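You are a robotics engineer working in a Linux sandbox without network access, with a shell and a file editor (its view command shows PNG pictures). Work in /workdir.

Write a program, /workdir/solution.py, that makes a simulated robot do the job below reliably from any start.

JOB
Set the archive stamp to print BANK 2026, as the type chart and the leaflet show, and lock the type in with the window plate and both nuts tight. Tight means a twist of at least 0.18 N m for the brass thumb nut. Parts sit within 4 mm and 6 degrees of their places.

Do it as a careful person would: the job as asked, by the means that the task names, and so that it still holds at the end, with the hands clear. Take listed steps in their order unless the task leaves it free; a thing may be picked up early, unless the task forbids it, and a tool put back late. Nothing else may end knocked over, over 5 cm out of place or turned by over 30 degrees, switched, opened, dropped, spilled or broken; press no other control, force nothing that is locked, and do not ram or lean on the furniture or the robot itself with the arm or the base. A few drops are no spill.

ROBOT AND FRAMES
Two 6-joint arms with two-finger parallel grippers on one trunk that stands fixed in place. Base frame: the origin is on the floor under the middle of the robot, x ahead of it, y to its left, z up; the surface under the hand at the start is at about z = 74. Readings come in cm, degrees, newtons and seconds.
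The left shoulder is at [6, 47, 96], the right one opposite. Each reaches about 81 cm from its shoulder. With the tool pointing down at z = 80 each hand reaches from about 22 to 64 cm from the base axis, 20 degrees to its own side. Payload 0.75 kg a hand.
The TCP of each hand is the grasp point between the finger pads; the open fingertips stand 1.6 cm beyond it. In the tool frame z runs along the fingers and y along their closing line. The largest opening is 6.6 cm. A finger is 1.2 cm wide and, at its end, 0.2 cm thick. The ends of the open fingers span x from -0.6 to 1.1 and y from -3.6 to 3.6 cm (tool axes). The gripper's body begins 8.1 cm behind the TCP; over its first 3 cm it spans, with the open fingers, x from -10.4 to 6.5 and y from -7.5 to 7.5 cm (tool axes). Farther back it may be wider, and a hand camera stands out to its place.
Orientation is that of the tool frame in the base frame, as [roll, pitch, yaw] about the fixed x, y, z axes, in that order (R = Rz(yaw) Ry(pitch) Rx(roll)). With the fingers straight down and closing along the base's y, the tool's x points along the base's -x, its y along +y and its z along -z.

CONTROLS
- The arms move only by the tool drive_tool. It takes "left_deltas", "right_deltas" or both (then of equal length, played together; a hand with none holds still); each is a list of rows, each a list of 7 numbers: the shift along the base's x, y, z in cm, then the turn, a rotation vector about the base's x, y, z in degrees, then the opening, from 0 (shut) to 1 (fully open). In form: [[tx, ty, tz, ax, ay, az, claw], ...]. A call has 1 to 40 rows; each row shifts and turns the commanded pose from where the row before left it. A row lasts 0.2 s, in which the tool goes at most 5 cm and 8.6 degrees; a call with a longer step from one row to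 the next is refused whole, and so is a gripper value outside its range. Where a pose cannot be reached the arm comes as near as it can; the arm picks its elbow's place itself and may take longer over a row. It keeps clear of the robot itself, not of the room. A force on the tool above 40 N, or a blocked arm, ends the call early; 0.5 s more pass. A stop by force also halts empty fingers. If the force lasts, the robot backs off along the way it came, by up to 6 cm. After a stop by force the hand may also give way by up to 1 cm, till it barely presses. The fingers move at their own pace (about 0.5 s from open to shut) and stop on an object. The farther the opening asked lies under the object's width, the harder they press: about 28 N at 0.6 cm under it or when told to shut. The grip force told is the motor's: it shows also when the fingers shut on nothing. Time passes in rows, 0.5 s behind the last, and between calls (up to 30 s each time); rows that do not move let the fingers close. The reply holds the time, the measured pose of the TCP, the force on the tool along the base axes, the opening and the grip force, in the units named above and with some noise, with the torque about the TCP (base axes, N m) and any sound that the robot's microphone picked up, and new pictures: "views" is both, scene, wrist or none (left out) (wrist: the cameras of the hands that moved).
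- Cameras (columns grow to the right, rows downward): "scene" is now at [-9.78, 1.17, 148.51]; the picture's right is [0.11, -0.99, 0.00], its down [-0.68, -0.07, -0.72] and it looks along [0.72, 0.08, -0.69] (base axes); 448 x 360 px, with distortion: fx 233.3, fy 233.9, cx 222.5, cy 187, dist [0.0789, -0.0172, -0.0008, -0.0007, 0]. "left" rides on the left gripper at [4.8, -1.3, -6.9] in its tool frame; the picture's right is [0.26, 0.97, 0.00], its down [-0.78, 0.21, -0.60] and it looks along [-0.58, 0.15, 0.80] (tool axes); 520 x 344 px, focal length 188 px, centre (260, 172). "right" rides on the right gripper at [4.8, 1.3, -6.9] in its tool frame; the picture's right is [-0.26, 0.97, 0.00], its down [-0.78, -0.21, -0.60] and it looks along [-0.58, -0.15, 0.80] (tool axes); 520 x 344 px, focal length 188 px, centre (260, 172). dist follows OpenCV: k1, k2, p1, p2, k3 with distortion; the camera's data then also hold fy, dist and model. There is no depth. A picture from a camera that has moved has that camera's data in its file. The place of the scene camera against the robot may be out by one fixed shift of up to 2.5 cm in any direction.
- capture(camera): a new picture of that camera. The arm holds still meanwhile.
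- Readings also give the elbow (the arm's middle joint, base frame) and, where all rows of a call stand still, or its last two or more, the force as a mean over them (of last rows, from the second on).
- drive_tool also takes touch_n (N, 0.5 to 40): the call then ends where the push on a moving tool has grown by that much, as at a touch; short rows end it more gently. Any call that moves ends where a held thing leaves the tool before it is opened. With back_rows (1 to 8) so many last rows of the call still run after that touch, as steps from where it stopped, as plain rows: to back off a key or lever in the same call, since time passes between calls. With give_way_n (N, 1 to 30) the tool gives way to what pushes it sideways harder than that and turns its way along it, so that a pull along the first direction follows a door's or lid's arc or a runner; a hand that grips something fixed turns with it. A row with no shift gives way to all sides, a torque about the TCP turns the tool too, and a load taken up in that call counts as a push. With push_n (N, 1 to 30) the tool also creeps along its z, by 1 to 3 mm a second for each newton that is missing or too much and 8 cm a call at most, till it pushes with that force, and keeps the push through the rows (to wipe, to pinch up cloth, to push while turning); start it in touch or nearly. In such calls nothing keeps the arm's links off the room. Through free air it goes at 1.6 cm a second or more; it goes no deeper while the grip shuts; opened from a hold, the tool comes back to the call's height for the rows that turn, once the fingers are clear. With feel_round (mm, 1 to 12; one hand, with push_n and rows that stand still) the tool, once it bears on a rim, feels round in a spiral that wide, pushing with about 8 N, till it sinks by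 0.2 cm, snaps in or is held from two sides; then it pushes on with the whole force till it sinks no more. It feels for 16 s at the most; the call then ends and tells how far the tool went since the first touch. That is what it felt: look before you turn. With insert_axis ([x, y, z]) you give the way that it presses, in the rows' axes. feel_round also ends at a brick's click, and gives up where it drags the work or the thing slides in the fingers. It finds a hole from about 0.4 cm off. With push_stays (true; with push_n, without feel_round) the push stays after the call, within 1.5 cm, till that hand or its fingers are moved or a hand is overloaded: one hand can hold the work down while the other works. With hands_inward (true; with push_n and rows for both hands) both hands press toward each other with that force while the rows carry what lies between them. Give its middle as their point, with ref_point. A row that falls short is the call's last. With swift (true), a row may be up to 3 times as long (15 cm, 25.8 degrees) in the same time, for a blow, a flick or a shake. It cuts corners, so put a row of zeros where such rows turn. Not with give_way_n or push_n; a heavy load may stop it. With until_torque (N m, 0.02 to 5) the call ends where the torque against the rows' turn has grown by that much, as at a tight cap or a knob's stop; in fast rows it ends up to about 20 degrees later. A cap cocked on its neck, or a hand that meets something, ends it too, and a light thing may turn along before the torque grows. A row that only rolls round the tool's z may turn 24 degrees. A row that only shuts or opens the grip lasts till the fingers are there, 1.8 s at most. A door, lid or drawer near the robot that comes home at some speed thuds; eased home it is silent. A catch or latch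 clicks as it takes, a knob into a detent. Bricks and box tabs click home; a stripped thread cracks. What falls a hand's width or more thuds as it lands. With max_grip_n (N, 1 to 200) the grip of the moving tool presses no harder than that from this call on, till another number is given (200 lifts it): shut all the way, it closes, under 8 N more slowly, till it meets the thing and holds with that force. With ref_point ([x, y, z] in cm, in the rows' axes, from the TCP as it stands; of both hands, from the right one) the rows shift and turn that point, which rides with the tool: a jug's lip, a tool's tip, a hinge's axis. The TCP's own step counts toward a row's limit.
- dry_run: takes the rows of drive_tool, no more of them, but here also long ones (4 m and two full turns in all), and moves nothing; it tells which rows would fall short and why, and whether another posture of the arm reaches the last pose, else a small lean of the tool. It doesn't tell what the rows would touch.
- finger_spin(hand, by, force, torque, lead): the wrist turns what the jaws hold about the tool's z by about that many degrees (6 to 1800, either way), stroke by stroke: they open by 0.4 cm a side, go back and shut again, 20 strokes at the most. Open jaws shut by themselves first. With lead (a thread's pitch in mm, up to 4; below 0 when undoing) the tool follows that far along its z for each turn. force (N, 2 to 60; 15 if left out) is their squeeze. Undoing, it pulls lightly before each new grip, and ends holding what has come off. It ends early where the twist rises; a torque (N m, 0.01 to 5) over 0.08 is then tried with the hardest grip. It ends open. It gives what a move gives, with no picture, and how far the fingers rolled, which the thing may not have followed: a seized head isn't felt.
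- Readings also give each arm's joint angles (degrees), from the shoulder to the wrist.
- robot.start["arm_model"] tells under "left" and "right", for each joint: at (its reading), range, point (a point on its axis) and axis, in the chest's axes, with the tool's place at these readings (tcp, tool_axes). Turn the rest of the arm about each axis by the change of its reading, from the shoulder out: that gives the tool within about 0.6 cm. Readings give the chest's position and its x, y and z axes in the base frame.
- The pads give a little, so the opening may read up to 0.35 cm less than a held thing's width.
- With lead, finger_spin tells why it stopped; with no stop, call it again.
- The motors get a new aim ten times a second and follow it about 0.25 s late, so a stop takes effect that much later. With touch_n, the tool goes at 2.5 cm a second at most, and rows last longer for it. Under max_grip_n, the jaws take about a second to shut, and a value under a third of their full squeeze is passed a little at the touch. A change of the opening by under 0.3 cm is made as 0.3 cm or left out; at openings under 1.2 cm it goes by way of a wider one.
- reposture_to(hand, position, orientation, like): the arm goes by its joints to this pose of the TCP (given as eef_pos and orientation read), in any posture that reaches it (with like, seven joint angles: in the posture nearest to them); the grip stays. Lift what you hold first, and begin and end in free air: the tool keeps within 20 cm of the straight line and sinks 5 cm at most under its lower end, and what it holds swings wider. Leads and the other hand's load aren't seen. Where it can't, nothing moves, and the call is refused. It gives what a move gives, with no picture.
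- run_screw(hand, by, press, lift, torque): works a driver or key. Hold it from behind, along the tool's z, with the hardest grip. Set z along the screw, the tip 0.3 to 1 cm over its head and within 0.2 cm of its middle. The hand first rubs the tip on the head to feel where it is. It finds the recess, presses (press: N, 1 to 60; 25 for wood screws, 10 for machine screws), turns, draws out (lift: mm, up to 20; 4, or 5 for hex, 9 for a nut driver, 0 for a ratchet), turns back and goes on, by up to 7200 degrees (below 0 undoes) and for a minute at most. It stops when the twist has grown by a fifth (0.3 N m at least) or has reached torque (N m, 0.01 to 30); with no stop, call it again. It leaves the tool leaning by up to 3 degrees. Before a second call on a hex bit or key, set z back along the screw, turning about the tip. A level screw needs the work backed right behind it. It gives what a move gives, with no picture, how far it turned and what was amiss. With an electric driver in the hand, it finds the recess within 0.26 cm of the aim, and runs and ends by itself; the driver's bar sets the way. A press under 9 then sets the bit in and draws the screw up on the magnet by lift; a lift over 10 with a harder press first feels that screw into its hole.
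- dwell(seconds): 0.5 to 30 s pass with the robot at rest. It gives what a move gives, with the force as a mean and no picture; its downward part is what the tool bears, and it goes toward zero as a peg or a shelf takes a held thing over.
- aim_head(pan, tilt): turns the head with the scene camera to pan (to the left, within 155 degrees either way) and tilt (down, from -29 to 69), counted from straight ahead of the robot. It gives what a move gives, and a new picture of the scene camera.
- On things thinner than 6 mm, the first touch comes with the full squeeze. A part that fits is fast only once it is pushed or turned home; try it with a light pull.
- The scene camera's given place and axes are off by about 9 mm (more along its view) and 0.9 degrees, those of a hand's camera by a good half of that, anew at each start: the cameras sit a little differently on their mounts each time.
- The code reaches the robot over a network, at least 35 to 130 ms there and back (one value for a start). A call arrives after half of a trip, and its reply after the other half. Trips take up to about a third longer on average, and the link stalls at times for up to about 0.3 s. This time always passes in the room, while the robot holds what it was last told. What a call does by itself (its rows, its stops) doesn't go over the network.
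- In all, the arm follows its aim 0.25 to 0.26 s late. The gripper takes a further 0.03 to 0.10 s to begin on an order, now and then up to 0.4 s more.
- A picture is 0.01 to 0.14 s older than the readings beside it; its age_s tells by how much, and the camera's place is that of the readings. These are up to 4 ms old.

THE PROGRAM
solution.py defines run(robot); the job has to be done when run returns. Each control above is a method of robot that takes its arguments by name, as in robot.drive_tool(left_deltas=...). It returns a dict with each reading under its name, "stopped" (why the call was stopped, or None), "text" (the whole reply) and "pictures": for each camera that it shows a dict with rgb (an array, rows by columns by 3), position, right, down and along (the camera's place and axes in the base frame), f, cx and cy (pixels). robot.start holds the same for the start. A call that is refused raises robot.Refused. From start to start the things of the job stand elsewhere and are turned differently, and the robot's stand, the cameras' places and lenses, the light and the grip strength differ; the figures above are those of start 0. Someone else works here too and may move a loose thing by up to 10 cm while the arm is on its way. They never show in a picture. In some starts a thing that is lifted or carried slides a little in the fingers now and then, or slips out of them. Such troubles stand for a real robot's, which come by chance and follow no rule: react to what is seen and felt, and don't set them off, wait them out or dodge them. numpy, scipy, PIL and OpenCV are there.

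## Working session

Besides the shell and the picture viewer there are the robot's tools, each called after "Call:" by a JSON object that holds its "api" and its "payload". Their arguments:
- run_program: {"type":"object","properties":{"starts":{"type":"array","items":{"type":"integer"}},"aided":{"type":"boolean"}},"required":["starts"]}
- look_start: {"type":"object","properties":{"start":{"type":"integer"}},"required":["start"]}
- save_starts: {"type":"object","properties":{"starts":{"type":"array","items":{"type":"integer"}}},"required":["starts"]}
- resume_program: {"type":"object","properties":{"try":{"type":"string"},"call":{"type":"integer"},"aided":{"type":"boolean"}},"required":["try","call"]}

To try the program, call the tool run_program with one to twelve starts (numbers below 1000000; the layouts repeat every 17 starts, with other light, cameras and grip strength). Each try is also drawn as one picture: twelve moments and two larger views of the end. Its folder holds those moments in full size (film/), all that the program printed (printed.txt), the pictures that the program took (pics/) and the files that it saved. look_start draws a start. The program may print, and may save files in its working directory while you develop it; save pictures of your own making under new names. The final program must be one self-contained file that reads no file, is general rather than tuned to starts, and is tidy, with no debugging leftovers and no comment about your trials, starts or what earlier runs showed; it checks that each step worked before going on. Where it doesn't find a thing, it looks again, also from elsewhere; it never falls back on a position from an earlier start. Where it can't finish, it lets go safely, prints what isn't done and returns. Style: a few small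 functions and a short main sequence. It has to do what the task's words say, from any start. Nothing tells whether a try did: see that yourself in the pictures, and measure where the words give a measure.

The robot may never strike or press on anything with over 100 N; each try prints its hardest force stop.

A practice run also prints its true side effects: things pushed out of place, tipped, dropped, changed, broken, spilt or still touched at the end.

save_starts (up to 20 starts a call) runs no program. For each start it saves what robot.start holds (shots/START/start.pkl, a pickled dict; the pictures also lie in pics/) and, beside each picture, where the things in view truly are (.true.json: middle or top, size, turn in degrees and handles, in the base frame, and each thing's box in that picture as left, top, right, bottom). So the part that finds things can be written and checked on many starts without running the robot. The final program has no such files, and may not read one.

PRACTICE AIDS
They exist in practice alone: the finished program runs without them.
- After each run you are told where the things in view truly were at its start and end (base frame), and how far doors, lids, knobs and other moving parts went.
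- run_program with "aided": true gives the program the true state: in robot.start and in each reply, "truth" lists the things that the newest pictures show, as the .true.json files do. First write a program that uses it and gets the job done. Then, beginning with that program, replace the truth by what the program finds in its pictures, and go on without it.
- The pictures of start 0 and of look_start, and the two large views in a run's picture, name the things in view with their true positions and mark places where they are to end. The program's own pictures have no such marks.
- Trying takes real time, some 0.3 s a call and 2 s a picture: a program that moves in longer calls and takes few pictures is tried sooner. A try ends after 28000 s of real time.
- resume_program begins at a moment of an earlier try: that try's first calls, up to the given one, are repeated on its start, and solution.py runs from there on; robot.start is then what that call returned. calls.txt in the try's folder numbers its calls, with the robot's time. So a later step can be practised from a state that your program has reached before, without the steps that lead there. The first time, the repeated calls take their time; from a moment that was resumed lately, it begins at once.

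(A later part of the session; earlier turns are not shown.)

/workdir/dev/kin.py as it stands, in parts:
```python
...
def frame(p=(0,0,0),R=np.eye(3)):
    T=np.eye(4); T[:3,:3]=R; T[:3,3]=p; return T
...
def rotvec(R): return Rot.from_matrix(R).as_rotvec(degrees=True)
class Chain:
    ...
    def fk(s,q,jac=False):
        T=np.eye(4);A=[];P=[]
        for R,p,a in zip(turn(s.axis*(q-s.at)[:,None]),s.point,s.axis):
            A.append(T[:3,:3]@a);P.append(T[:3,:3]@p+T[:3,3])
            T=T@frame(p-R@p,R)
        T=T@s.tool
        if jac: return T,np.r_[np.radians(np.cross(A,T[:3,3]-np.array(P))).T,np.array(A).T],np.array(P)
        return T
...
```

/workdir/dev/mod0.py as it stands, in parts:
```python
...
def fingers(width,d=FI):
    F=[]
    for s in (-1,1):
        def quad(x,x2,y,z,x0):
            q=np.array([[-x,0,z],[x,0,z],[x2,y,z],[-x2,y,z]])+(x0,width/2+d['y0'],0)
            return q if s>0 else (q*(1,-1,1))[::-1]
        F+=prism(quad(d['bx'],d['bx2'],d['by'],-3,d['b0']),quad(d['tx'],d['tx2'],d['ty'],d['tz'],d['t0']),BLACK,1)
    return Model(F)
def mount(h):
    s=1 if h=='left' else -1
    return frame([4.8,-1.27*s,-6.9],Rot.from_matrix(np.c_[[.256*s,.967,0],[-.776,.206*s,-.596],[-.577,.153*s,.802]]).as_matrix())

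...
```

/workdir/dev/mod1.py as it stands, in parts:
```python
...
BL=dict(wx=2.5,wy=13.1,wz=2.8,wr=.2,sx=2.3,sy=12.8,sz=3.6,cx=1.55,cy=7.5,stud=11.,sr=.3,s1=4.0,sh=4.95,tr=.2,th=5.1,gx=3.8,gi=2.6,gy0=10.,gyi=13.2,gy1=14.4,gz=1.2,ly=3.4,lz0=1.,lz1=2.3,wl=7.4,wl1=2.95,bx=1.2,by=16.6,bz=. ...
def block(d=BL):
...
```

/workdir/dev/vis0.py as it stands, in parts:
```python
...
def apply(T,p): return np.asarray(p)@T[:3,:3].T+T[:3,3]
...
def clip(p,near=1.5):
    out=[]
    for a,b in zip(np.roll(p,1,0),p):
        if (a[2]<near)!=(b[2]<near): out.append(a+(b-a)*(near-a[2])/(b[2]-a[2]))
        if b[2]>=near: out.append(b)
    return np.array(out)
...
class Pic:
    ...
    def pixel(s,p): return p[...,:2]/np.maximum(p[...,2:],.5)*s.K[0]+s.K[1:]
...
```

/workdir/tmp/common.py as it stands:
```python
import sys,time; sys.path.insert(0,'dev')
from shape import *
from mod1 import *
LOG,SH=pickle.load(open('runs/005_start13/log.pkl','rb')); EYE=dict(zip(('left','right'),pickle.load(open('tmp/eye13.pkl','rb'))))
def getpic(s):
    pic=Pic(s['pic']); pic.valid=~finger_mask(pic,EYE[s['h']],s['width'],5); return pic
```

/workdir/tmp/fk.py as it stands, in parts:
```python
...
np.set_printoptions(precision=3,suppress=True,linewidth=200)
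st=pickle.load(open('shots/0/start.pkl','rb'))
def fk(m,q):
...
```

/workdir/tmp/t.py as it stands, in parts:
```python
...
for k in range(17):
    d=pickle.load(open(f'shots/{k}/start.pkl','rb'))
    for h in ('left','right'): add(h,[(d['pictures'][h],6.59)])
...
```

```bash
cd /workdir && tail -32 runs/004_start0/solution.py; cut -c1-170 runs/004_start0/printed.txt | head -90
```

```text
    cmd={h:pose(robot.start,h) for h in ('left','right')}
    def go(h,p,R,claw=1,views=None,still=2,n=None):
        p0,R0=cmd[h]
        d=np.array(p)-p0; w=Rot.from_matrix(R@R0.T).as_rotvec(degrees=True)
        n=n or int(max(1,np.ceil(np.linalg.norm(d)/3),np.ceil(np.linalg.norm(w)/6)))
        rows=[list(d/n)+list(w/n)+[claw]]*n+[[0]*6+[claw]]*still
        kw={'views':views} if views else {}
        r=robot.drive_tool(**{h+'_deltas':rows},**kw)
        cmd[h]=(np.array(p,float),R)
        pm,Rm=pose(r,h)
        print(h,np.array(p),'err',pm-p,Rot.from_matrix(Rm@R.T).as_rotvec(degrees=True),'F',r[h+'_ft_force'],r[h+'_joint angles'],r['stopped'],r['time'])
        r['cmd']=cmd[h]
        log.append(r)
        return r
    R=rz(90)@DOWN
    p=np.array([45,14,83.])
    r=go('left',p,R)
    print(r['text'])
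    for i in range(3): go('left',p,R)
    for ax in range(3):
        print('axis',ax)
        for s in [1]*6+[-1]*12+[1]*6:
            p=p+np.eye(3)[ax]*0.1*s
            go('left',p,R,still=1)
    print('rot')
    for ax in range(3):
        for s in [1]*3+[-1]*6+[1]*3:
            R=Rot.from_rotvec(np.eye(3)[ax]*s,degrees=True).as_matrix()@R
            go('left',p,R,still=1)
    r=robot.dry_run(left_deltas=[[0,-5,0,0,0,0,1]]*4)
    print(r)
    pickle.dump(log,open('log.pkl','wb'))
left [45. 14. 83.] err [-0.1   0.41 -0.05] [1.7  0.4  0.01] F [-13.2, 13.1, 0.8] [40.3, 40.0, 0.0, 74.1, -1.0, 67.3, 130.7] None 4.2
time: 4.2
left_eef_pos: [44.9, 14.41, 82.95]
left_orientation: [179.6, 1.7, -90.0]
left_ft_force: [-13.2, 13.1, 0.8]
left_mean force: [-13.63, 11.75, 0.09]
left_torque: [-0.13, -0.31, -0.06]
left_width: 6.59
left_grasp_force: 0.2
left_joint angles: [40.3, 40.0, 0.0, 74.1, -1.0, 67.3, 130.7]
left_elbow: [24.2, 31.6, 115.18]
right_eef_pos: [35.07, -4.39, 96.03]
right_orientation: [-179.3, -0.5, -179.9]
right_ft_force: [-0.8, -0.9, -0.8]
right_mean force: [-1.18, -1.22, -0.47]
right_torque: [0.1, -0.03, -0.02]
right_width: 6.59
right_grasp_force: 0.1
right_joint angles: [55.7, 34.5, 0.0, 58.0, 0.0, 88.3, 55.5]
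right_elbow: [18.41, -28.89, 117.31]
left joints allow a turn about the tool's z of: [300.0, -40.0]
chest position: [-0.01, 0.0, 96.0]
chest axes: [[1.0, 0.0, 0.0], [0.0, 1.0, 0.0], [0.0, 0.0, 1.0]]
head pan, tilt: [6.1, 43.5]
left [45. 14. 83.] err [-0.09  0.38 -0.03] [1.7  0.4  0.01] F [-12.2, 11.9, 0.5] [40.3, 40.0, 0.0, 74.0, -1.0, 67.3, 130.7] None 5.4
left [45. 14. 83.] err [-0.07  0.36 -0.02] [1.6  0.4  0.01] F [-10.7, 11.2, 0.3] [40.4, 40.0, 0.0, 73.9, -1.0, 67.4, 130.7] None 6.6
left [45. 14. 83.] err [-0.06  0.33 -0.03] [1.6  0.4  0.01] F [-10.7, 8.9, 1.4] [40.4, 40.1, 0.0, 73.9, -1.0, 67.4, 130.7] None 7.8
axis 0
left [45.1 14.  83. ] err [-0.16  0.32 -0.07] [1.7  0.5  0.01] F [-13.5, 12.0, 0.3] [40.4, 40.2, 0.0, 73.7, -1.0, 67.5, 130.7] None 8.7
left [45.2 14.  83. ] err [-0.19  0.27 -0.09] [1.7  0.5  0.01] F [-13.1, 11.1, 1.3] [40.4, 40.4, 0.0, 73.4, -1.0, 67.6, 130.7] None 9.7
left [45.3 14.  83. ] err [-0.28  0.26 -0.07] [1.7  0.5  0.01] F [-14.2, 11.6, 1.3] [40.4, 40.4, 0.0, 73.4, -1.0, 67.6, 130.7] None 10.7
left [45.4 14.  83. ] err [-0.25  0.26 -0.03] [1.6  0.4  0.11] F [-14.3, 11.1, -0.2] [40.3, 40.5, 0.0, 73.0, -1.0, 67.8, 130.7] None 11.7
left [45.5 14.  83. ] err [-0.24  0.2  -0.06] [1.6  0.4  0.11] F [-14.7, 11.6, 0.4] [40.2, 40.8, 0.0, 72.7, -1.0, 67.9, 130.7] None 12.7
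left [45.6 14.  83. ] err [-0.21  0.29 -0.02] [1.6  0.4  0.11] F [-14.6, 12.1, 1.1] [40.1, 40.8, 0.0, 72.5, -1.0, 68.1, 130.5] None 13.7
left [45.5 14.  83. ] err [-0.09  0.28 -0.01] [1.6  0.4  0.11] F [-11.3, 9.0, 1.5] [40.1, 40.8, 0.0, 72.4, -1.0, 68.1, 130.5] None 14.6
left [45.4 14.  83. ] err [ 0.01  0.28 -0.01] [1.6  0.4  0.11] F [-6.7, 4.7, 1.8] [40.1, 40.9, 0.0, 72.4, -1.0, 68.1, 130.5] None 15.6
left [45.3 14.  83. ] err [ 0.08  0.25 -0.03] [1.6  0.4  0.01] F [3.0, -2.9, 2.5] [40.1, 40.9, 0.0, 72.4, -1.0, 68.1, 130.5] None 16.6
left [45.2 14.  83. ] err [ 0.12  0.28 -0.11] [1.7  0.5  0.01] F [6.0, -5.0, 2.8] [40.1, 40.9, 0.0, 72.6, -1.0, 68.0, 130.5] None 17.6
left [45.1 14.  83. ] err [-0.01  0.24 -0.42] [1.7  0.6  0.01] F [8.4, -6.4, 1.2] [40.3, 40.9, 0.0, 73.2, -1.0, 67.4, 130.7] None 18.5
left [45. 14. 83.] err [-0.08  0.31 -0.61] [1.8  0.7  0.01] F [9.8, -7.4, 1.7] [40.4, 40.9, 0.0, 73.6, -1.0, 67.2, 130.8] None 19.5
left [44.9 14.  83. ] err [-0.14  0.31 -0.76] [2.   0.8  0.01] F [9.8, -7.8, -0.1] [40.5, 40.8, 0.0, 74.0, -1.0, 67.0, 130.9] None 20.5
left [44.8 14.  83. ] err [-0.08  0.3  -0.77] [2.   0.8  0.01] F [8.2, -7.0, 0.2] [40.5, 40.8, 0.0, 74.0, -1.0, 67.0, 130.9] None 21.5
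left [44.7 14.  83. ] err [-0.09  0.3  -0.87] [2.   0.9  0.02] F [9.9, -8.9, -0.8] [40.6, 40.8, 0.0, 74.2, -1.0, 66.9, 131.0] None 22.5
left [44.6 14.  83. ] err [-0.15  0.28 -0.97] [2.1  1.   0.02] F [12.0, -8.9, -1.8] [40.8, 40.8, 0.0, 74.5, -1.0, 66.8, 131.2] None 23.5
left [44.5 14.  83. ] err [-0.11  0.31 -1.06] [2.2  1.   0.02] F [12.4, -9.0, -1.5] [40.8, 40.8, 0.0, 74.7, -1.0, 66.7, 131.2] None 24.5
left [44.4 14.  83. ] err [-0.1   0.34 -1.12] [2.2  1.1  0.02] F [12.0, -10.1, -1.1] [40.8, 40.8, 0.0, 74.9, -1.0, 66.6, 131.2] None 25.4
left [44.5 14.  83. ] err [-0.21  0.34 -1.12] [2.2  1.1  0.02] F [9.1, -7.5, -1.0] [40.8, 40.7, 0.0, 75.0, -1.0, 66.6, 131.2] None 26.4
left [44.6 14.  83. ] err [-0.3   0.34 -1.11] [2.2  1.1  0.02] F [-2.1, 1.0, -3.0] [40.8, 40.7, 0.0, 75.0, -1.0, 66.6, 131.2] None 27.4
left [44.7 14.  83. ] err [-0.4   0.33 -1.09] [2.2  1.1  0.02] F [3.6, -1.9, -1.5] [40.8, 40.7, 0.0, 75.0, -1.0, 66.6, 131.2] None 28.4
left [44.8 14.  83. ] err [-0.48  0.33 -1.08] [2.2  1.1  0.02] F [-2.6, 1.6, -2.0] [40.8, 40.7, 0.0, 74.9, -1.0, 66.6, 131.2] None 29.4
left [44.9 14.  83. ] err [-0.48  0.29 -0.92] [2.1  1.   0.02] F [-8.7, 6.1, -2.8] [40.8, 40.7, 0.0, 74.6, -1.0, 66.8, 131.2] None 30.4
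left [45. 14. 83.] err [-0.48  0.31 -0.85] [2.1  0.9  0.12] F [-9.0, 7.6, -2.3] [40.7, 40.7, 0.0, 74.4, -1.0, 66.9, 131.2] None 31.3
axis 1
left [45.  14.1 83. ] err [-0.41  0.26 -0.83] [2.1  0.9  0.12] F [-1.9, 1.6, -0.7] [40.6, 40.7, 0.0, 74.4, -1.0, 66.9, 131.1] None 32.3
left [45.  14.2 83. ] err [-0.35  0.18 -0.81] [2.1  0.9  0.12] F [-2.8, 2.3, -1.8] [40.5, 40.7, 0.0, 74.4, -1.0, 66.9, 131.0] None 33.3
left [45.  14.3 83. ] err [-0.24  0.21 -0.81] [2.   0.9  0.12] F [5.7, -6.4, -0.4] [40.4, 40.7, 0.0, 74.4, -1.0, 66.9, 130.8] None 34.3
left [45.  14.4 83. ] err [-0.22  0.19 -0.84] [2.   0.9  0.12] F [5.1, -6.2, -0.1] [40.3, 40.7, 0.0, 74.4, -1.0, 66.9, 130.7] None 35.3
left [45.  14.5 83. ] err [-0.23  0.13 -0.87] [2.1  0.9  0.12] F [10.6, -9.3, 0.2] [40.2, 40.7, 0.0, 74.5, -1.0, 66.8, 130.7] None 36.2
left [45.  14.6 83. ] err [-0.24  0.18 -1.02] [2.1  1.   0.12] F [10.7, -10.5, -0.8] [40.1, 40.6, 0.0, 74.9, -1.0, 66.6, 130.6] None 37.2
left [45.  14.5 83. ] err [-0.24  0.29 -1.01] [2.1  1.   0.12] F [-0.2, -0.2, -2.7] [40.1, 40.6, 0.0, 74.9, -1.0, 66.6, 130.6] None 38.2
left [45.  14.4 83. ] err [-0.23  0.38 -1.  ] [2.1  1.   0.12] F [-0.2, -0.4, -1.4] [40.1, 40.6, 0.0, 74.9, -1.0, 66.6, 130.6] None 39.2
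left [45.  14.3 83. ] err [-0.22  0.47 -0.98] [2.1  1.   0.12] F [-5.4, 5.6, -2.0] [40.1, 40.6, 0.0, 74.9, -1.0, 66.6, 130.6] None 40.2
left [45.  14.2 83. ] err [-0.23  0.54 -0.92] [2.1  0.9  0.12] F [-5.2, 4.2, -3.2] [40.1, 40.6, 0.0, 74.8, -1.0, 66.6, 130.6] None 41.2
left [45.  14.1 83. ] err [-0.27  0.51 -0.82] [2.1  0.9  0.02] F [-9.2, 8.2, -2.9] [40.3, 40.6, 0.0, 74.6, -1.0, 66.8, 130.7] None 42.2
left [45. 14. 83.] err [-0.28  0.43 -0.72] [2.   0.8  0.01] F [-7.3, 7.3, -1.6] [40.5, 40.6, 0.0, 74.4, -1.0, 66.9, 130.9] None 43.2
left [45.  13.9 83. ] err [-0.26  0.49 -0.64] [2.   0.8  0.01] F [-9.8, 9.1, -1.8] [40.5, 40.6, 0.0, 74.2, -1.0, 67.1, 130.9] None 44.1
left [45.  13.8 83. ] err [-0.17  0.45 -0.46] [1.8  0.6  0.01] F [-11.1, 11.5, -1.1] [40.5, 40.6, 0.0, 73.8, -1.0, 67.3, 130.9] None 45.1
left [45.  13.7 83. ] err [-0.2   0.44 -0.43] [1.8  0.6  0.01] F [-11.0, 10.3, -1.0] [40.6, 40.6, 0.0, 73.7, -1.0, 67.3, 131.0] None 46.2
left [45.  13.6 83. ] err [-0.22  0.39 -0.35] [1.7  0.5  0.01] F [-11.8, 10.7, -1.2] [40.8, 40.6, 0.0, 73.5, -1.0, 67.4, 131.2] None 47.2
left [45.  13.5 83. ] err [-0.19  0.38 -0.26] [1.7  0.4  0.01] F [-13.4, 12.1, -0.4] [40.9, 40.7, 0.0, 73.3, -1.0, 67.4, 131.2] None 48.2
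left [45.  13.4 83. ] err [-0.14  0.32 -0.13] [1.5 0.2 0. ] F [-9.9, 9.9, 1.4] [41.0, 40.7, 0.0, 73.0, -1.0, 67.5, 131.3] None 49.2
left [45.  13.5 83. ] err [-0.14  0.21 -0.13] [1.5 0.2 0. ] F [-3.8, 4.0, 2.1] [41.0, 40.7, 0.0, 72.9, -1.0, 67.5, 131.3] None 50.1
left [45.  13.6 83. ] err [-0.14  0.12 -0.14] [1.5 0.2 0. ] F [0.8, -0.6, 2.5] [41.0, 40.7, 0.0, 72.9, -1.0, 67.5, 131.3] None 51.1
left [45.  13.7 83. ] err [-0.14  0.03 -0.16] [1.5 0.2 0. ] F [0.6, -1.5, 0.8] [40.9, 40.7, 0.0, 73.0, -1.0, 67.5, 131.3] None 52.1
left [45.  13.8 83. ] err [-0.1   0.01 -0.19] [1.5 0.3 0.1] F [6.3, -6.6, 2.3] [40.9, 40.7, 0.0, 73.0, -1.0, 67.5, 131.3] None 53.1
left [45.  13.9 83. ] err [-0.11 -0.07 -0.21] [1.6 0.3 0.1] F [5.4, -5.1, 2.0] [40.9, 40.7, 0.0, 73.0, -1.0, 67.5, 131.3] None 54.1
left [45. 14. 83.] err [-0.12 -0.04 -0.34] [1.6  0.4  0.11] F [6.7, -7.8, 2.8] [40.7, 40.7, 0.0, 73.3, -1.0, 67.3, 131.2] None 55.1
axis 2
left [45.  14.  83.1] err [-0.13 -0.02 -0.47] [1.7  0.4  0.11] F [5.1, -6.5, 2.2] [40.7, 40.7, 0.0, 73.4, -1.0, 67.3, 131.2] None 56.1
left [45.  14.  83.2] err [-0.14  0.   -0.58] [1.7  0.4  0.11] F [6.6, -5.1, 0.3] [40.7, 40.7, 0.0, 73.4, -1.0, 67.3, 131.2] None 57.0
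left [45.  14.  83.3] err [-0.15  0.03 -0.69] [1.7  0.5  0.11] F [4.7, -4.6, -1.3] [40.7, 40.7, 0.0, 73.4, -1.0, 67.3, 131.1] None 58.0
left [45.  14.  83.4] err [-0.15  0.12 -0.8 ] [1.8  0.6  0.11] F [1.2, -1.7, -1.2] [40.6, 40.7, 0.0, 73.5, -1.0, 67.5, 131.1] None 59.0
left [45.  14.  83.5] err [-0.17  0.14 -0.9 ] [1.9  0.6  0.11] F [4.4, -4.5, -2.2] [40.6, 40.7, 0.0, 73.5, -1.0, 67.5, 131.1] None 60.0
left [45.  14.  83.6] err [-0.2   0.17 -1.  ] [1.9  0.7  0.11] F [5.8, -5.9, -1.8] [40.6, 40.7, 0.0, 73.5, -1.0, 67.6, 131.1] None 61.0
left [45.  14.  83.5] err [-0.21  0.2  -0.9 ] [2.   0.7  0.11] F [4.9, -5.7, -0.7] [40.6, 40.7, 0.0, 73.5, -1.0, 67.6, 131.1] None 62.0
left [45.  14.  83.4] err [-0.21  0.21 -0.8 ] [2.   0.8  0.11] F [6.0, -5.4, -0.5] [40.6, 40.7, 0.0, 73.5, -1.0, 67.6, 131.1] None 63.0
left [45.  14.  83.3] err [-0.22  0.22 -0.71] [2.   0.8  0.11] F [7.8, -7.3, 0.4] [40.6, 40.7, 0.0, 73.6, -1.0, 67.6, 131.1] None 64.0
left [45.  14.  83.2] err [-0.21  0.22 -0.61] [1.9  0.7  0.11] F [4.0, -3.5, 1.1] [40.6, 40.7, 0.0, 73.6, -1.0, 67.5, 131.1] None 64.9
left [45.  14.  83.1] err [-0.21  0.23 -0.52] [1.9  0.7  0.11] F [4.0, -3.2, 1.1] [40.6, 40.6, 0.0, 73.6, -1.0, 67.5, 131.0] None 65.9
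left [45. 14. 83.] err [-0.19  0.21 -0.43] [1.9  0.7  0.11] F [3.1, -3.2, 1.5] [40.6, 40.6, 0.0, 73.6, -1.0, 67.4, 131.0] None 66.9
```

```bash
cd /workdir && cat > tmp/t11.py <<'E'
from common import *
import mod1
BL.update(wz=2.92,sx=2.22,sz=3.65,cx=1.55,cy=7.51,stud=11.3,s1=4.1,gx=3.83,gy0=9.98,gy1=14.5,gz=1.14,bx=1.25,by=16.66,boy=15.66,bor=.5,boz=.52,bz=.2,wl1=2.93,bev=.04,gyi=13.15,gi=2.55)
B=frame([45,10,74]); m=block(BL)
def calibrate(p,h,w=6.59):
    pic=Pic(p); v=pic.rgb.max(2); lo=np.percentile(v,25); k=np.clip((v-lo-8)/(100-lo),0,1)[...,None]
    pic.rgb=(k*TABLE+(1-k)*np.array(BLACK)).astype(np.float32); T=inv(mount(h))@frame([.17,.07,.21])
    for steps,r in (((8,4),90),((4,2),65),((2,1),55)):
        mk=np.zeros(pic.valid.shape,np.uint8)
        for s in (-1,1): cv2.circle(mk,tuple(int(v) for v in pic.pixel(apply(T,[0,s*w/2,1.6]))),r,1,-1)
        pic.valid=mk>0
        T,sc,H,pt=fit(pic,fingers(w),T,sigma=(.6,.6,.6,.1,.1,.1),steps=steps,iters=10,adapt=False)
    return T
if __name__=='__main__':
  for st in (13,2):
    S=pickle.load(open(f'runs/006_start{st}/log.pkl','rb'))[1]
    EYE['left']=calibrate(pickle.load(open(f'shots/{st}/start.pkl','rb'))['pictures']['left'],'left')
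    prev=frame()
    for k,s in enumerate(S[:1]+S):
        pic=getpic(s); T0=EYE[s['h']]@inv(s['T'])@inv(prev)@B
        T,sc,H,pt=fit(pic,m,T0,sigma=(1,1,1,2,2,2),steps=(8,4,2,1) if k==0 else (2,1),iters=10)
        W=B@inv(T)@EYE[s['h']]
        if k==0: prev=W@inv(s['T'])
        print(s['tag'],'%.2f'%sc,W[:3,3]-s['T'][:3,3],rotvec(W[:3,:3]@s['T'][:3,:3].T),s['T'][:3,3])
E
python3 tmp/t11.py
```

```text
j0 1 0.73 [-0.19   0.076 -0.617] [-0.566 -0.253  0.315] [44.823 10.107 84.089]
j0 1 0.73 [-0.19   0.08  -0.619] [-0.587 -0.261  0.317] [44.823 10.107 84.089]
j0 -1 0.75 [-0.229  0.084 -0.609] [-0.417 -0.319  0.309] [45.144  9.982 84.427]
j1 1 0.71 [-0.149  0.124 -0.581] [-0.608 -0.035  0.371] [44.866 10.221 83.169]
j1 -1 0.76 [-0.238  0.062 -0.63 ] [-0.454 -0.419  0.254] [45.196  9.948 85.077]
j2 1 0.74 [-0.204  0.108 -0.628] [-0.64  -0.32   0.307] [44.901 10.09  84.759]
j2 -1 0.76 [-0.244  0.097 -0.637] [-0.475 -0.46   0.264] [45.297  9.542 85.309]
j3 1 0.76 [-0.254  0.094 -0.654] [-0.508 -0.422  0.3  ] [45.089  9.739 85.034]
j3 -1 0.75 [-0.233  0.083 -0.622] [-0.437 -0.333  0.336] [45.115  9.923 84.895]
j4 1 0.75 [-0.224  0.077 -0.616] [-0.481 -0.245  0.264] [45.003  9.995 84.91 ]
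j4 -1 0.76 [-0.252  0.056 -0.657] [-0.474 -0.309  0.275] [45.293  9.846 84.928]
j5 1 0.75 [-0.215  0.101 -0.601] [-0.517 -0.234  0.271] [45.183  9.944 84.859]
j5 -1 0.75 [-0.236  0.057 -0.604] [-0.37  -0.441  0.317] [45.152  9.913 84.832]
j0 1 0.77 [-0.292  0.147 -0.584] [-1.561 -0.716  1.648] [45.     9.928 84.23 ]
j0 1 0.77 [-0.3    0.146 -0.588] [-1.576 -0.786  1.647] [45.     9.928 84.23 ]
j0 -1 0.78 [-0.3    0.169 -0.566] [-1.686 -0.879  1.666] [45.126 10.131 84.244]
j1 1 0.76 [-0.198  0.161 -0.545] [-1.639 -0.377  1.787] [44.871 10.298 82.936]
j1 -1 0.79 [-0.383  0.185 -0.541] [-1.566 -1.062  1.618] [45.378  9.744 85.572]
j2 1 0.78 [-0.37   0.14  -0.601] [-1.549 -1.203  1.612] [45.131 10.011 85.215]
j2 -1 0.78 [-0.376  0.197 -0.525] [-1.45  -1.031  1.551] [45.478  9.658 85.526]
j3 1 0.78 [-0.368  0.187 -0.561] [-1.577 -1.058  1.56 ] [45.306  9.798 85.403]
j3 -1 0.78 [-0.351  0.181 -0.57 ] [-1.503 -0.938  1.611] [45.325  9.789 85.28 ]
j4 1 0.78 [-0.316  0.156 -0.586] [-1.526 -0.807  1.641] [45.172  9.939 85.269]
j4 -1 0.78 [-0.329  0.153 -0.572] [-1.437 -0.891  1.634] [45.325  9.731 85.253]
j5 1 0.78 [-0.364  0.163 -0.571] [-1.481 -0.943  1.644] [45.303  9.817 85.208]
j5 -1 0.78 [-0.355  0.177 -0.567] [-1.52  -1.007  1.595] [45.264  9.822 85.177]
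```

```bash
cd /workdir && cat > tmp/t12.py <<'E'
from common import *
import json
for k in range(17):
    d=pickle.load(open(f'shots/{k}/start.pkl','rb')); th=json.load(open(f'shots/{k}/pics/000_scene.true.json'))['things']
    o=''
    for t in th:
        c=np.array(t['centre'][:2]); r=np.hypot(*(c-(6,-47))); l=np.hypot(*(c-(6,47)))
        if 'nut' in t['name'] or min(r,l)>57 and 'block' not in t['name']: o+=f" {t['name'][-8:]}{c.round(0)} r{r:.1f} l{l:.1f};"
    P=np.array([t['centre'][:2] for t in th if 'type' in t['name'] or 'nut' in t['name']]); D=np.linalg.norm(P[:,None]-P,axis=2)+99*np.eye(len(P))
    print(k,'%.1f'%D.min(),np.array(d['left_eef_pos']).round(),np.array(d['right_eef_pos']).round(),o.replace('.000',''))
d=pickle.load(open(f'shots/0/start.pkl','rb'))
for h in ('left','right'):
    c=Chain(d,h); F,J,P=c.fk(np.array([0,0,90,0,90,0.]),True); print(P,F)
E
python3 tmp/t12.py
```

```text
0 5.4 [ 39.  33. 101.] [35. -4. 96.]  ow plate[60. 27.] r91.3 l57.8; humb nut[54. -2.] r66.0 l68.5; humb nut[ 56. -18.] r57.9 l82.6; ate rest[60. 27.] r91.3 l57.8;
1 4.8 [ 35.  34. 100.] [ 29.  -4. 104.]  two type[55. -3.] r66.1 l70.4; humb nut[61.  2.] r73.3 l70.8; humb nut[ 58. -12.] r62.4 l78.5;
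2 6.3 [ 44.  39. 101.] [ 28.  -6. 106.]  humb nut[64. -6.] r70.3 l78.5; humb nut[57. -8.] r64.6 l75.2;
3 5.2 [ 39.  33. 103.] [35. -0. 96.]  r k type[ 61. -10.] r66.5 l79.0; ow plate[60. 25.] r89.9 l58.2; humb nut[56. -5.] r65.2 l71.6; humb nut[ 62. -22.] r61.5 l89.4; ate rest[60. 25.] r89.9 l58.2;
4 5.1 [ 43.  41. 105.] [35. -6. 99.]  two type[56. -4.] r66.3 l71.7; six type[ 54. -10.] r60.6 l74.7; humb nut[62. -5.] r69.4 l76.4; humb nut[ 58. -18.] r59.9 l83.4;
5 4.9 [ 38.  35. 102.] [ 29.  -3. 104.]  r a type[ 54. -12.] r59.9 l76.1; six type[52. -2.] r64.4 l67.1; humb nut[ 60. -12.] r64.2 l80.4; humb nut[ 66. -19.] r66.5 l89.1;
6 4.6 [ 35.  39. 100.] [35.  1. 96.]  r a type[56.  1.] r69.3 l68.4; humb nut[62. -4.] r71.0 l76.1; humb nut[ 56. -14.] r60.0 l78.8;
7 5.7 [ 37.  30. 102.] [ 35.  -5. 102.]  six type[ 50. -10.] r57.5 l72.0; ow plate[61. 27.] r92.0 l58.2; humb nut[58. -2.] r68.7 l71.0; humb nut[ 57. -24.] r55.7 l87.2; ate rest[61. 27.] r92.0 l58.2;
8 5.0 [43. 36. 99.] [ 29.  -1. 104.]  ght type[60. 18.] r84.7 l61.7; six type[55. -4.] r65.0 l70.7; humb nut[ 56. -13.] r60.5 l77.7; humb nut[ 58. -22.] r57.3 l86.2; leaflet[76. 38.] r110.5 l70.5;
9 5.1 [ 35.  34. 101.] [35. -4. 96.]  ow plate[61. 26.] r91.3 l58.4; humb nut[59. -4.] r68.2 l74.0; humb nut[ 67. -10.] r71.5 l84.1; ate rest[61. 26.] r91.3 l58.4;
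10 5.5 [ 38.  42. 100.] [ 35.  -2. 100.]  humb nut[53.  0.] r66.5 l66.5; humb nut[ 58. -22.] r57.7 l86.8;
11 3.9 [ 42.  38. 107.] [35. -4. 96.]  r k type[ 58. -22.] r58.0 l86.4; humb nut[54. -4.] r64.1 l69.6; humb nut[ 68. -12.] r70.7 l85.7;
12 5.7 [43. 33. 99.] [ 28.  -6. 105.]  r k type[ 60. -18.] r61.2 l84.7; six type[ 56. -10.] r62.0 l75.6; ow plate[61. 25.] r90.8 l59.1; humb nut[62. -6.] r69.1 l77.0; humb nut[ 54. -19.] r55.8 l81.6; ate rest[61. 25.] r90.8 l59.1;
13 5.4 [ 30.  36. 107.] [35. -0. 96.]  six type[52. -5.] r61.8 l69.4; humb nut[ 56. -10.] r61.9 l76.2; humb nut[ 56. -21.] r56.3 l84.1;
14 4.7 [ 44.  37. 102.] [ 29.  -4. 106.]  r k type[ 58. -14.] r62.1 l80.3; six type[ 53. -11.] r59.7 l74.7; humb nut[58. -5.] r67.1 l73.4; humb nut[ 59. -18.] r60.0 l84.1;
15 3.5 [ 34.  24. 103.] [35. -6. 99.]  six type[54. -5.] r63.6 l70.3; ow plate[62. 28.] r93.3 l59.0; humb nut[54.  0.] r67.1 l66.5; humb nut[ 58. -19.] r59.1 l83.8; ate rest[62. 28.] r93.3 l59.0;
16 5.2 [ 33.  30. 107.] [35.  0. 96.]  humb nut[60. -9.] r66.1 l78.1; humb nut[ 61. -16.] r62.8 l83.9;
[[  5.99   47.     91.2  ]
 [  5.99   47.     96.   ]
 [ 11.941  46.998 125.996]
 [ 31.936  47.    126.002]
 [ 41.941  46.994 126.006]
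 [ 41.94   46.999 115.526]] [[ -1.     -0.001   0.001  41.953]
 [ -0.001   1.      0.     46.998]
 [ -0.001   0.     -1.    106.025]
 [  0.      0.      0.      1.   ]]
[[  5.99  -47.     91.19 ]
 [  5.99  -47.     96.   ]
 [ 11.943 -47.001 126.   ]
 [ 31.945 -46.999 125.999]
 [ 41.942 -46.994 126.004]
 [ 41.945 -47.    115.523]] [[ -1.      0.001   0.001  41.953]
 [  0.001   1.      0.    -46.994]
 [ -0.001   0.     -1.    106.022]
 [  0.      0.      0.      1.   ]]
```

View /workdir/runs/006_start13/film.png

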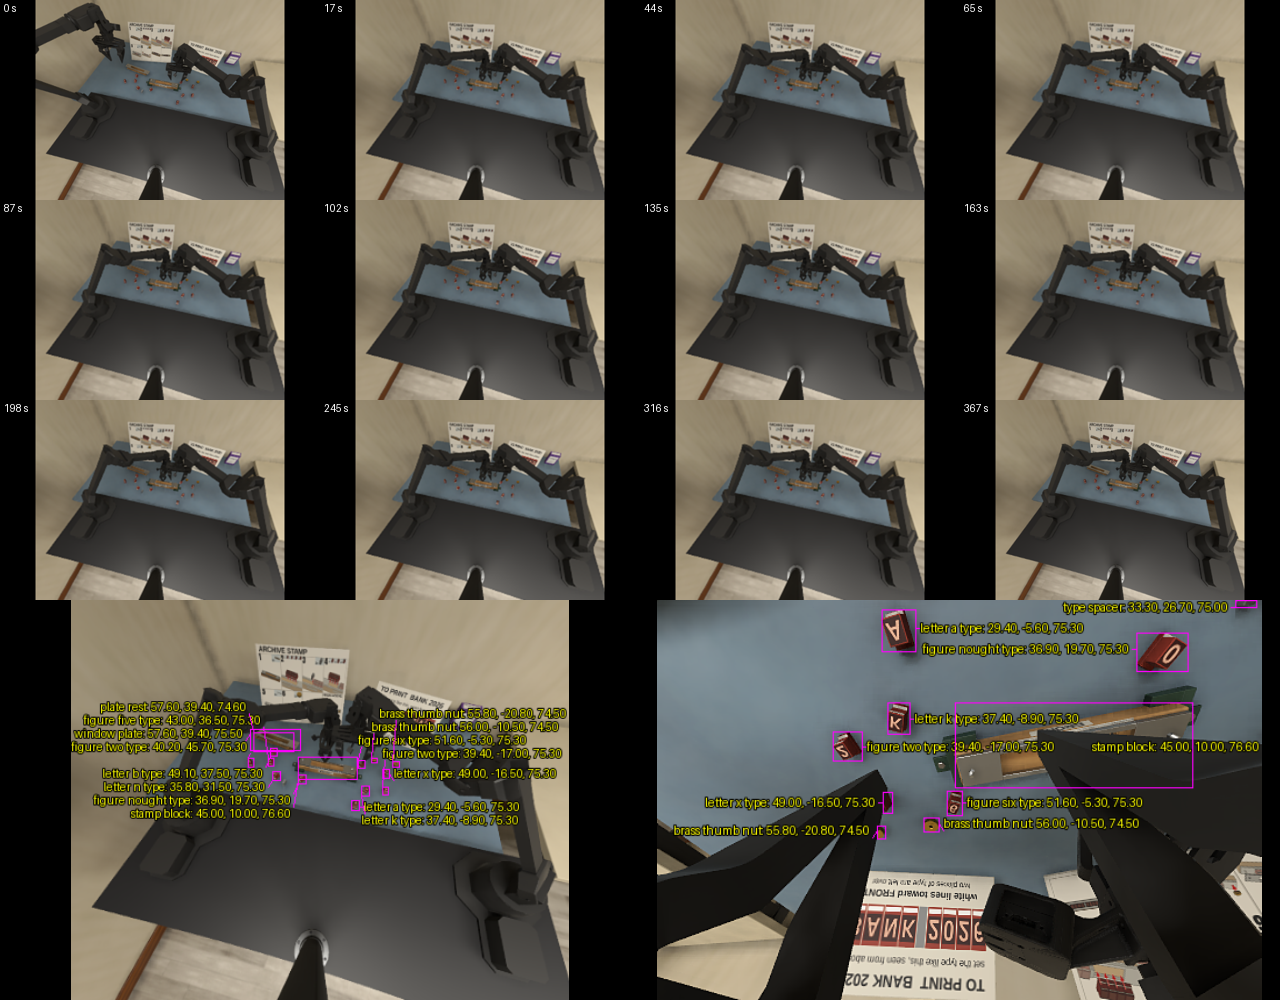

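```bash
cd /workdir && mkdir -p src && python3 - <<'E'
import pickle,numpy as np
for k in range(17):
    d=pickle.load(open(f'shots/{k}/start.pkl','rb')); m=d['arm_model']['left']; p=np.array(m['point'])
    print(k,d['chest position'],np.array(d['chest axes']).diagonal(),p[1],[round(float(np.linalg.norm(a-b)),2) for a,b in((p[1],p[3]),(p[3],p[5]),(p[5],m['tcp']))]) if k%4==0 else 0
print(d.keys())
import json
for t in json.load(open('shots/8/pics/000_scene.true.json'))['things']:
    if 'type' not in t['name'] or 'chart' in t['name']: print(t)
E
cat > src/a_geo.py <<'E'
import cv2
import numpy as np
from numpy.linalg import inv, norm
from scipy.spatial.transform import Rotation

TABLE_Z = 74.


class Trouble(Exception):
    """A step did not work out; the message says why."""


# ---------------------------------------------------------------- poses (4 x 4, cm and degrees)

def turn(vector):
    return Rotation.from_rotvec(vector, degrees=True).as_matrix()


def frame(place=(0, 0, 0), axes=np.eye(3)):
    pose = np.eye(4)
    pose[:3, :3], pose[:3, 3] = axes, place
    return pose


def at(x=0., y=0., z=0., yaw=0., pitch=0., roll=0.):
    return frame((x, y, z), turn((0, 0, yaw)) @ turn((0, pitch, 0)) @ turn((roll, 0, 0)))


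def apply(pose, points):
    return np.asarray(points) @ pose[:3, :3].T + pose[:3, 3]


def gap(a, b):
    """Shift and turn, along the outer axes, that lead from pose a to pose b."""
    return np.r_[b[:3, 3] - a[:3, 3], Rotation.from_matrix(b[:3, :3] @ a[:3, :3].T).as_rotvec(degrees=True)]


def moved(pose, step):
    return frame(pose[:3, 3] + step[:3], turn(step[3:]) @ pose[:3, :3])


def raised(pose, height):
    return at(z=height) @ pose


def heading(pose):
    return np.degrees(np.arctan2(pose[1, 0], pose[0, 0]))


def lean(pose):
    return np.degrees(np.arccos(np.clip(abs(pose[2, 2]), 0, 1)))


DOWN = at(pitch=180)
E
cat > src/d_arm.py <<'E'


# ---------------------------------------------------------------- the arms

class Arm:
    """One arm. Its joints are soft and stick, so each is led by its sag and by its friction."""

    def __init__(self, robot, side):
        self.robot, self.side = robot, side
        model = robot.start['arm_model'][side]
        shoulder, elbow, wrist = np.array(model['point'])[[1, 3, 5]]
        self.shoulder = shoulder + robot.start['chest position']
        self.links = norm([elbow - shoulder, wrist - elbow, model['tcp'] - wrist], axis=1)
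        self.sag, self.friction = np.array([0, -.8, -.3, 0, 0, 0]), np.array([.1, 1., .45, .15, .15, .2])
        self.error = np.zeros(6)  # from the pose that is read to the pose that the camera shows
        self.opening = 6.6
        self.note(robot.start)
        self.command = self.reading

    def note(self, reply):
        self.reply, self.width = reply, reply[self.side + '_width']
        self.reading = at(*reply[self.side + '_eef_pos'], *reply[self.side + '_orientation'][::-1])

    @property
    def pose(self):
        return moved(self.reading, self.error)

    def stretch(self, pose):
        return norm(apply(pose, (0, 0, -self.links[2])) - self.shoulder)

    def joints(self, pose):
        upper, fore, hand = self.links
        x, y, z = apply(pose, (0, 0, -hand)) - self.shoulder
        span = min(self.stretch(pose), upper + fore - .1)
        yaw, slope = np.degrees([np.arctan2(y, x), np.arctan2(-z, np.hypot(x, y))])
        rise, fall = (np.degrees(np.arccos((a * a + span * span - b * b) / (2 * a * span)))
                      for a, b in ((upper, fore), (fore, upper)))
        wrist = inv(at(yaw=yaw, pitch=slope + fall)) @ pose @ at(pitch=-90)
        return np.r_[yaw, slope - rise, rise + fall, Rotation.from_matrix(wrist[:3, :3]).as_euler('XYX', degrees=True)]

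    def tool(self, q):
        upper, fore, hand = self.links
        return (at(*self.shoulder, q[0], q[1]) @ at(upper, pitch=q[2]) @ at(fore, roll=q[3])
                @ at(pitch=q[4], roll=q[5]) @ at(hand, pitch=90))

    def send(self, commands):
        rows = []
        for command in commands:
            step = gap(self.command, command)
            count = int(max(norm(step[:3]) / 4.8, norm(step[3:]) / 8.4)) + 1
            rows += [[*step / count, self.opening / 6.6]] * count
            self.command = command
        for first in range(0, len(rows), 40):
            self.note(self.robot.drive_tool(**{self.side + '_deltas': rows[first:first + 40]}))
            if self.reply['stopped']:
                self.command = self.reading
                raise Trouble(self.reply['stopped'])

    def glide(self, *goals, pace=3.):
        """Go through the goals on straight lines. Returns the last joint angles and the side each was led from."""
        q = self.joints(self.reading)
        side = np.clip((self.joints(self.command) - q - self.sag) / self.friction, -1, 1)
        commands = []
        for goal in goals:
            first, goal = q, moved(goal, -self.error)
            start, last = self.tool(first), self.joints(goal)
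            count = 3 + int(max(norm(goal[:3, 3] - start[:3, 3]) / pace, abs(last - first)[3:].max() / 7) * 1.3)
            for share in (1 - np.cos(np.linspace(0, np.pi, count + 1)[1:])) / 2:
                way = self.tool(first + share * (last - first))
                way[:3, 3] = start[:3, 3] + share * (goal[:3, 3] - start[:3, 3])
                before, q = q, self.joints(way)
                side = np.clip(side + (q - before) / .08, -1, 1)
                commands.append(self.tool(q + self.sag + side * self.friction))
        self.send(commands)
        return q, side

    def move(self, *goals, within=.3, tries=4, pace=3.):
        """Go through free air, and correct till the hand is that near to the last goal."""
        for attempt in range(tries):
            before = self.joints(self.reading)
            q, side = self.glide(*goals, pace=pace)
            short = np.clip(q - self.joints(self.reading), -1, 1)
            far = abs(q - before).max() > 8
            self.sag = np.clip(self.sag + short * (.8 if far else .45), -4, 4)
            self.friction = np.clip(self.friction + short * side * (.05 if far else .2), .08, 2)
            goals = goals[-1:]
            if norm(gap(self.pose, goals[0]) * (1, 1, .5, .1, .1, .1)) < within:
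                return

    def grip(self, opening):
        self.opening = opening
        self.send([self.command] * 2)
E
cat > dev/e3.py <<'E'
import pickle
np.set_printoptions(precision=2,suppress=True,linewidth=220,formatter={'float':'{:5.2f}'.format})
SHOTS=[]
_glide=Arm.glide
def glide(self,*g,**k):
    r=_glide(self,*g,**k); print(self.side[0],g[-1][:3,3],'err',gap(self.pose,g[-1]),'sag',self.sag,'fr',self.friction,'F',self.reply[self.side+'_ft_force']); return r
Arm.glide=glide
def shot(a,tag):
    r=a.robot.capture(camera=a.side); SHOTS.append(dict(tag=tag,h=a.side,pic=r['pictures'][a.side],T=a.reading,width=a.width,truth=r.get('truth')))
def station(a,x,y,h,yaw=0):
    for t in range(0,45,3):
        az=np.degrees(np.arctan2(y-a.shoulder[1],x-a.shoulder[0]))
        P=at(x,y,74,az,-t)@at(yaw=yaw-az)@at(2,0,h)@DOWN
        if a.stretch(P)<58.5: return P
def run(robot):
    L,R=Arm(robot,'left'),Arm(robot,'right')
    try:
        for x in (32,41,50,59,67):
            R.move(station(R,x,-13,14),within=.6); shot(R,'survey')
        R.move(station(R,45,3,14),within=.6); shot(R,'block')
        print('stud')
        for z,t in ((86,8),(83,4),(82,2),(81,1),(82,2)):
            R.move(at(45,-1.3,z,49.5,-t)@DOWN,within=.12,tries=5); print(R.joints(R.reading),R.stretch(R.reading))
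        R.move(at(32,-30,92)@DOWN,within=1)
        for x in (32,41,50,59):
            L.move(station(L,x,33,14),within=.6); shot(L,'survey')
        L.move(station(L,45,10,14),within=.6); shot(L,'block')
        print('fine')
        for y in (4,8,12,16):
            L.move(at(45,y+4,86,-90)@DOWN,at(45,y,82,-90)@DOWN,within=.1,tries=6)
            print('down');L.glide(at(45,y,81,-90)@DOWN)
    except Trouble as e: print('TROUBLE',e)
    pickle.dump((robot.start,SHOTS),open('log.pkl','wb'))
E
cat src/a_geo.py src/d_arm.py > tmp/x.py; cat >> tmp/x.py <<'E'
import pickle
class R: start=pickle.load(open('shots/0/start.pkl','rb'))
for h in ('left','right'):
    a=Arm(R,h); q=a.joints(a.reading); print(q,R.start[h+'_joint angles'],gap(a.tool(q),a.reading))
E
python3 tmp/x.py; cat src/a_geo.py src/d_arm.py dev/e3.py > solution.py
```

```text
0 [-0.01, 0.0, 96.0] [1. 1. 1.] [ 6. 47.  0.] [30.58, 30.0, 19.98]
4 [-0.0, 0.0, 96.02] [1. 1. 1.] [ 6. 47.  0.] [30.59, 30.0, 19.98]
8 [0.0, 0.0, 96.0] [1. 1. 1.] [ 6. 47.  0.] [30.58, 30.0, 19.97]
12 [0.0, -0.01, 96.0] [1. 1. 1.] [ 6. 47.  0.] [30.58, 30.0, 19.98]
16 [-0.0, 0.01, 96.01] [1. 1. 1.] [ 6. 47.  0.] [30.59, 30.0, 19.97]
dict_keys(['stopped', 'text', 'time', 'left_eef_pos', 'left_orientation', 'left_ft_force', 'left_torque', 'left_width', 'left_grasp_force', 'left_joint angles', 'left_elbow', 'right_eef_pos', 'right_orientation', 'right_ft_force', 'right_torque', 'right_width', 'right_grasp_force', 'right_joint angles', 'right_elbow', 'chest position', 'chest axes', 'head pan, tilt', 'pictures', 'arm_model'])
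{'name': 'window plate', 'centre': [57.2, 34.7, 75.5], 'size': [25.6, 4.6, 0.4], 'yaw': -82.0, 'tilt': 0, 'foot_top_z': [75.3, 75.7], 'box': [185, 132, 237, 145]}
{'name': 'brass thumb nut', 'centre': [55.8, -12.6, 74.5], 'size': [2.6, 2.6, 1.1], 'yaw': 75.0, 'tilt': 0, 'foot_top_z': [74.0, 75.1], 'box': [304, 162, 310, 168]}
{'name': 'brass thumb nut', 'centre': [57.6, -22.0, 74.5], 'size': [2.6, 2.6, 1.1], 'yaw': 108.0, 'tilt': 0, 'foot_top_z': [74.0, 75.1], 'box': [326, 164, 333, 170]}
{'name': 'plate rest', 'centre': [57.2, 34.7, 74.6], 'size': [22.0, 6.0, 1.3], 'yaw': -82.0, 'tilt': 0, 'foot_top_z': [74.0, 75.3], 'box': [189, 135, 232, 148]}
{'name': 'stamp block', 'centre': [45.0, 10.0, 76.6], 'size': [26.2, 5.0, 5.1], 'yaw': -90.0, 'tilt': 0, 'foot_top_z': [74.0, 79.1], 'box': [223, 155, 283, 181]}
{'name': 'leaflet', 'centre': [76.0, 38.5, 87.3], 'size': [42.0, 19.3, 26.5], 'yaw': -85.0, 'tilt': 0, 'foot_top_z': [74.0, 100.5], 'box': [174, 55, 264, 134]}
[-2.34251425e+01 -7.85465307e+01  8.88036598e+01  2.56521543e-02
  8.01893698e+01 -2.33289138e+01] [23.4, 0.2, 0.0, 100.1, 0.0, 80.1, 23.3] [ 1.42108547e-14 -7.10542736e-15  0.00000000e+00 -1.04248899e-14
 -2.51237132e-14  4.48323006e-15]
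[ 5.56811827e+01 -4.42228742e+01  4.67663966e+01  1.67784492e-02
  8.83165395e+01  5.55775096e+01] [55.7, 34.5, 0.0, 58.0, 0.0, 88.3, 55.5] [7.10542736e-15 8.88178420e-16 1.42108547e-14 3.30783165e-15
 3.91855712e-16 2.41680063e-14]
```

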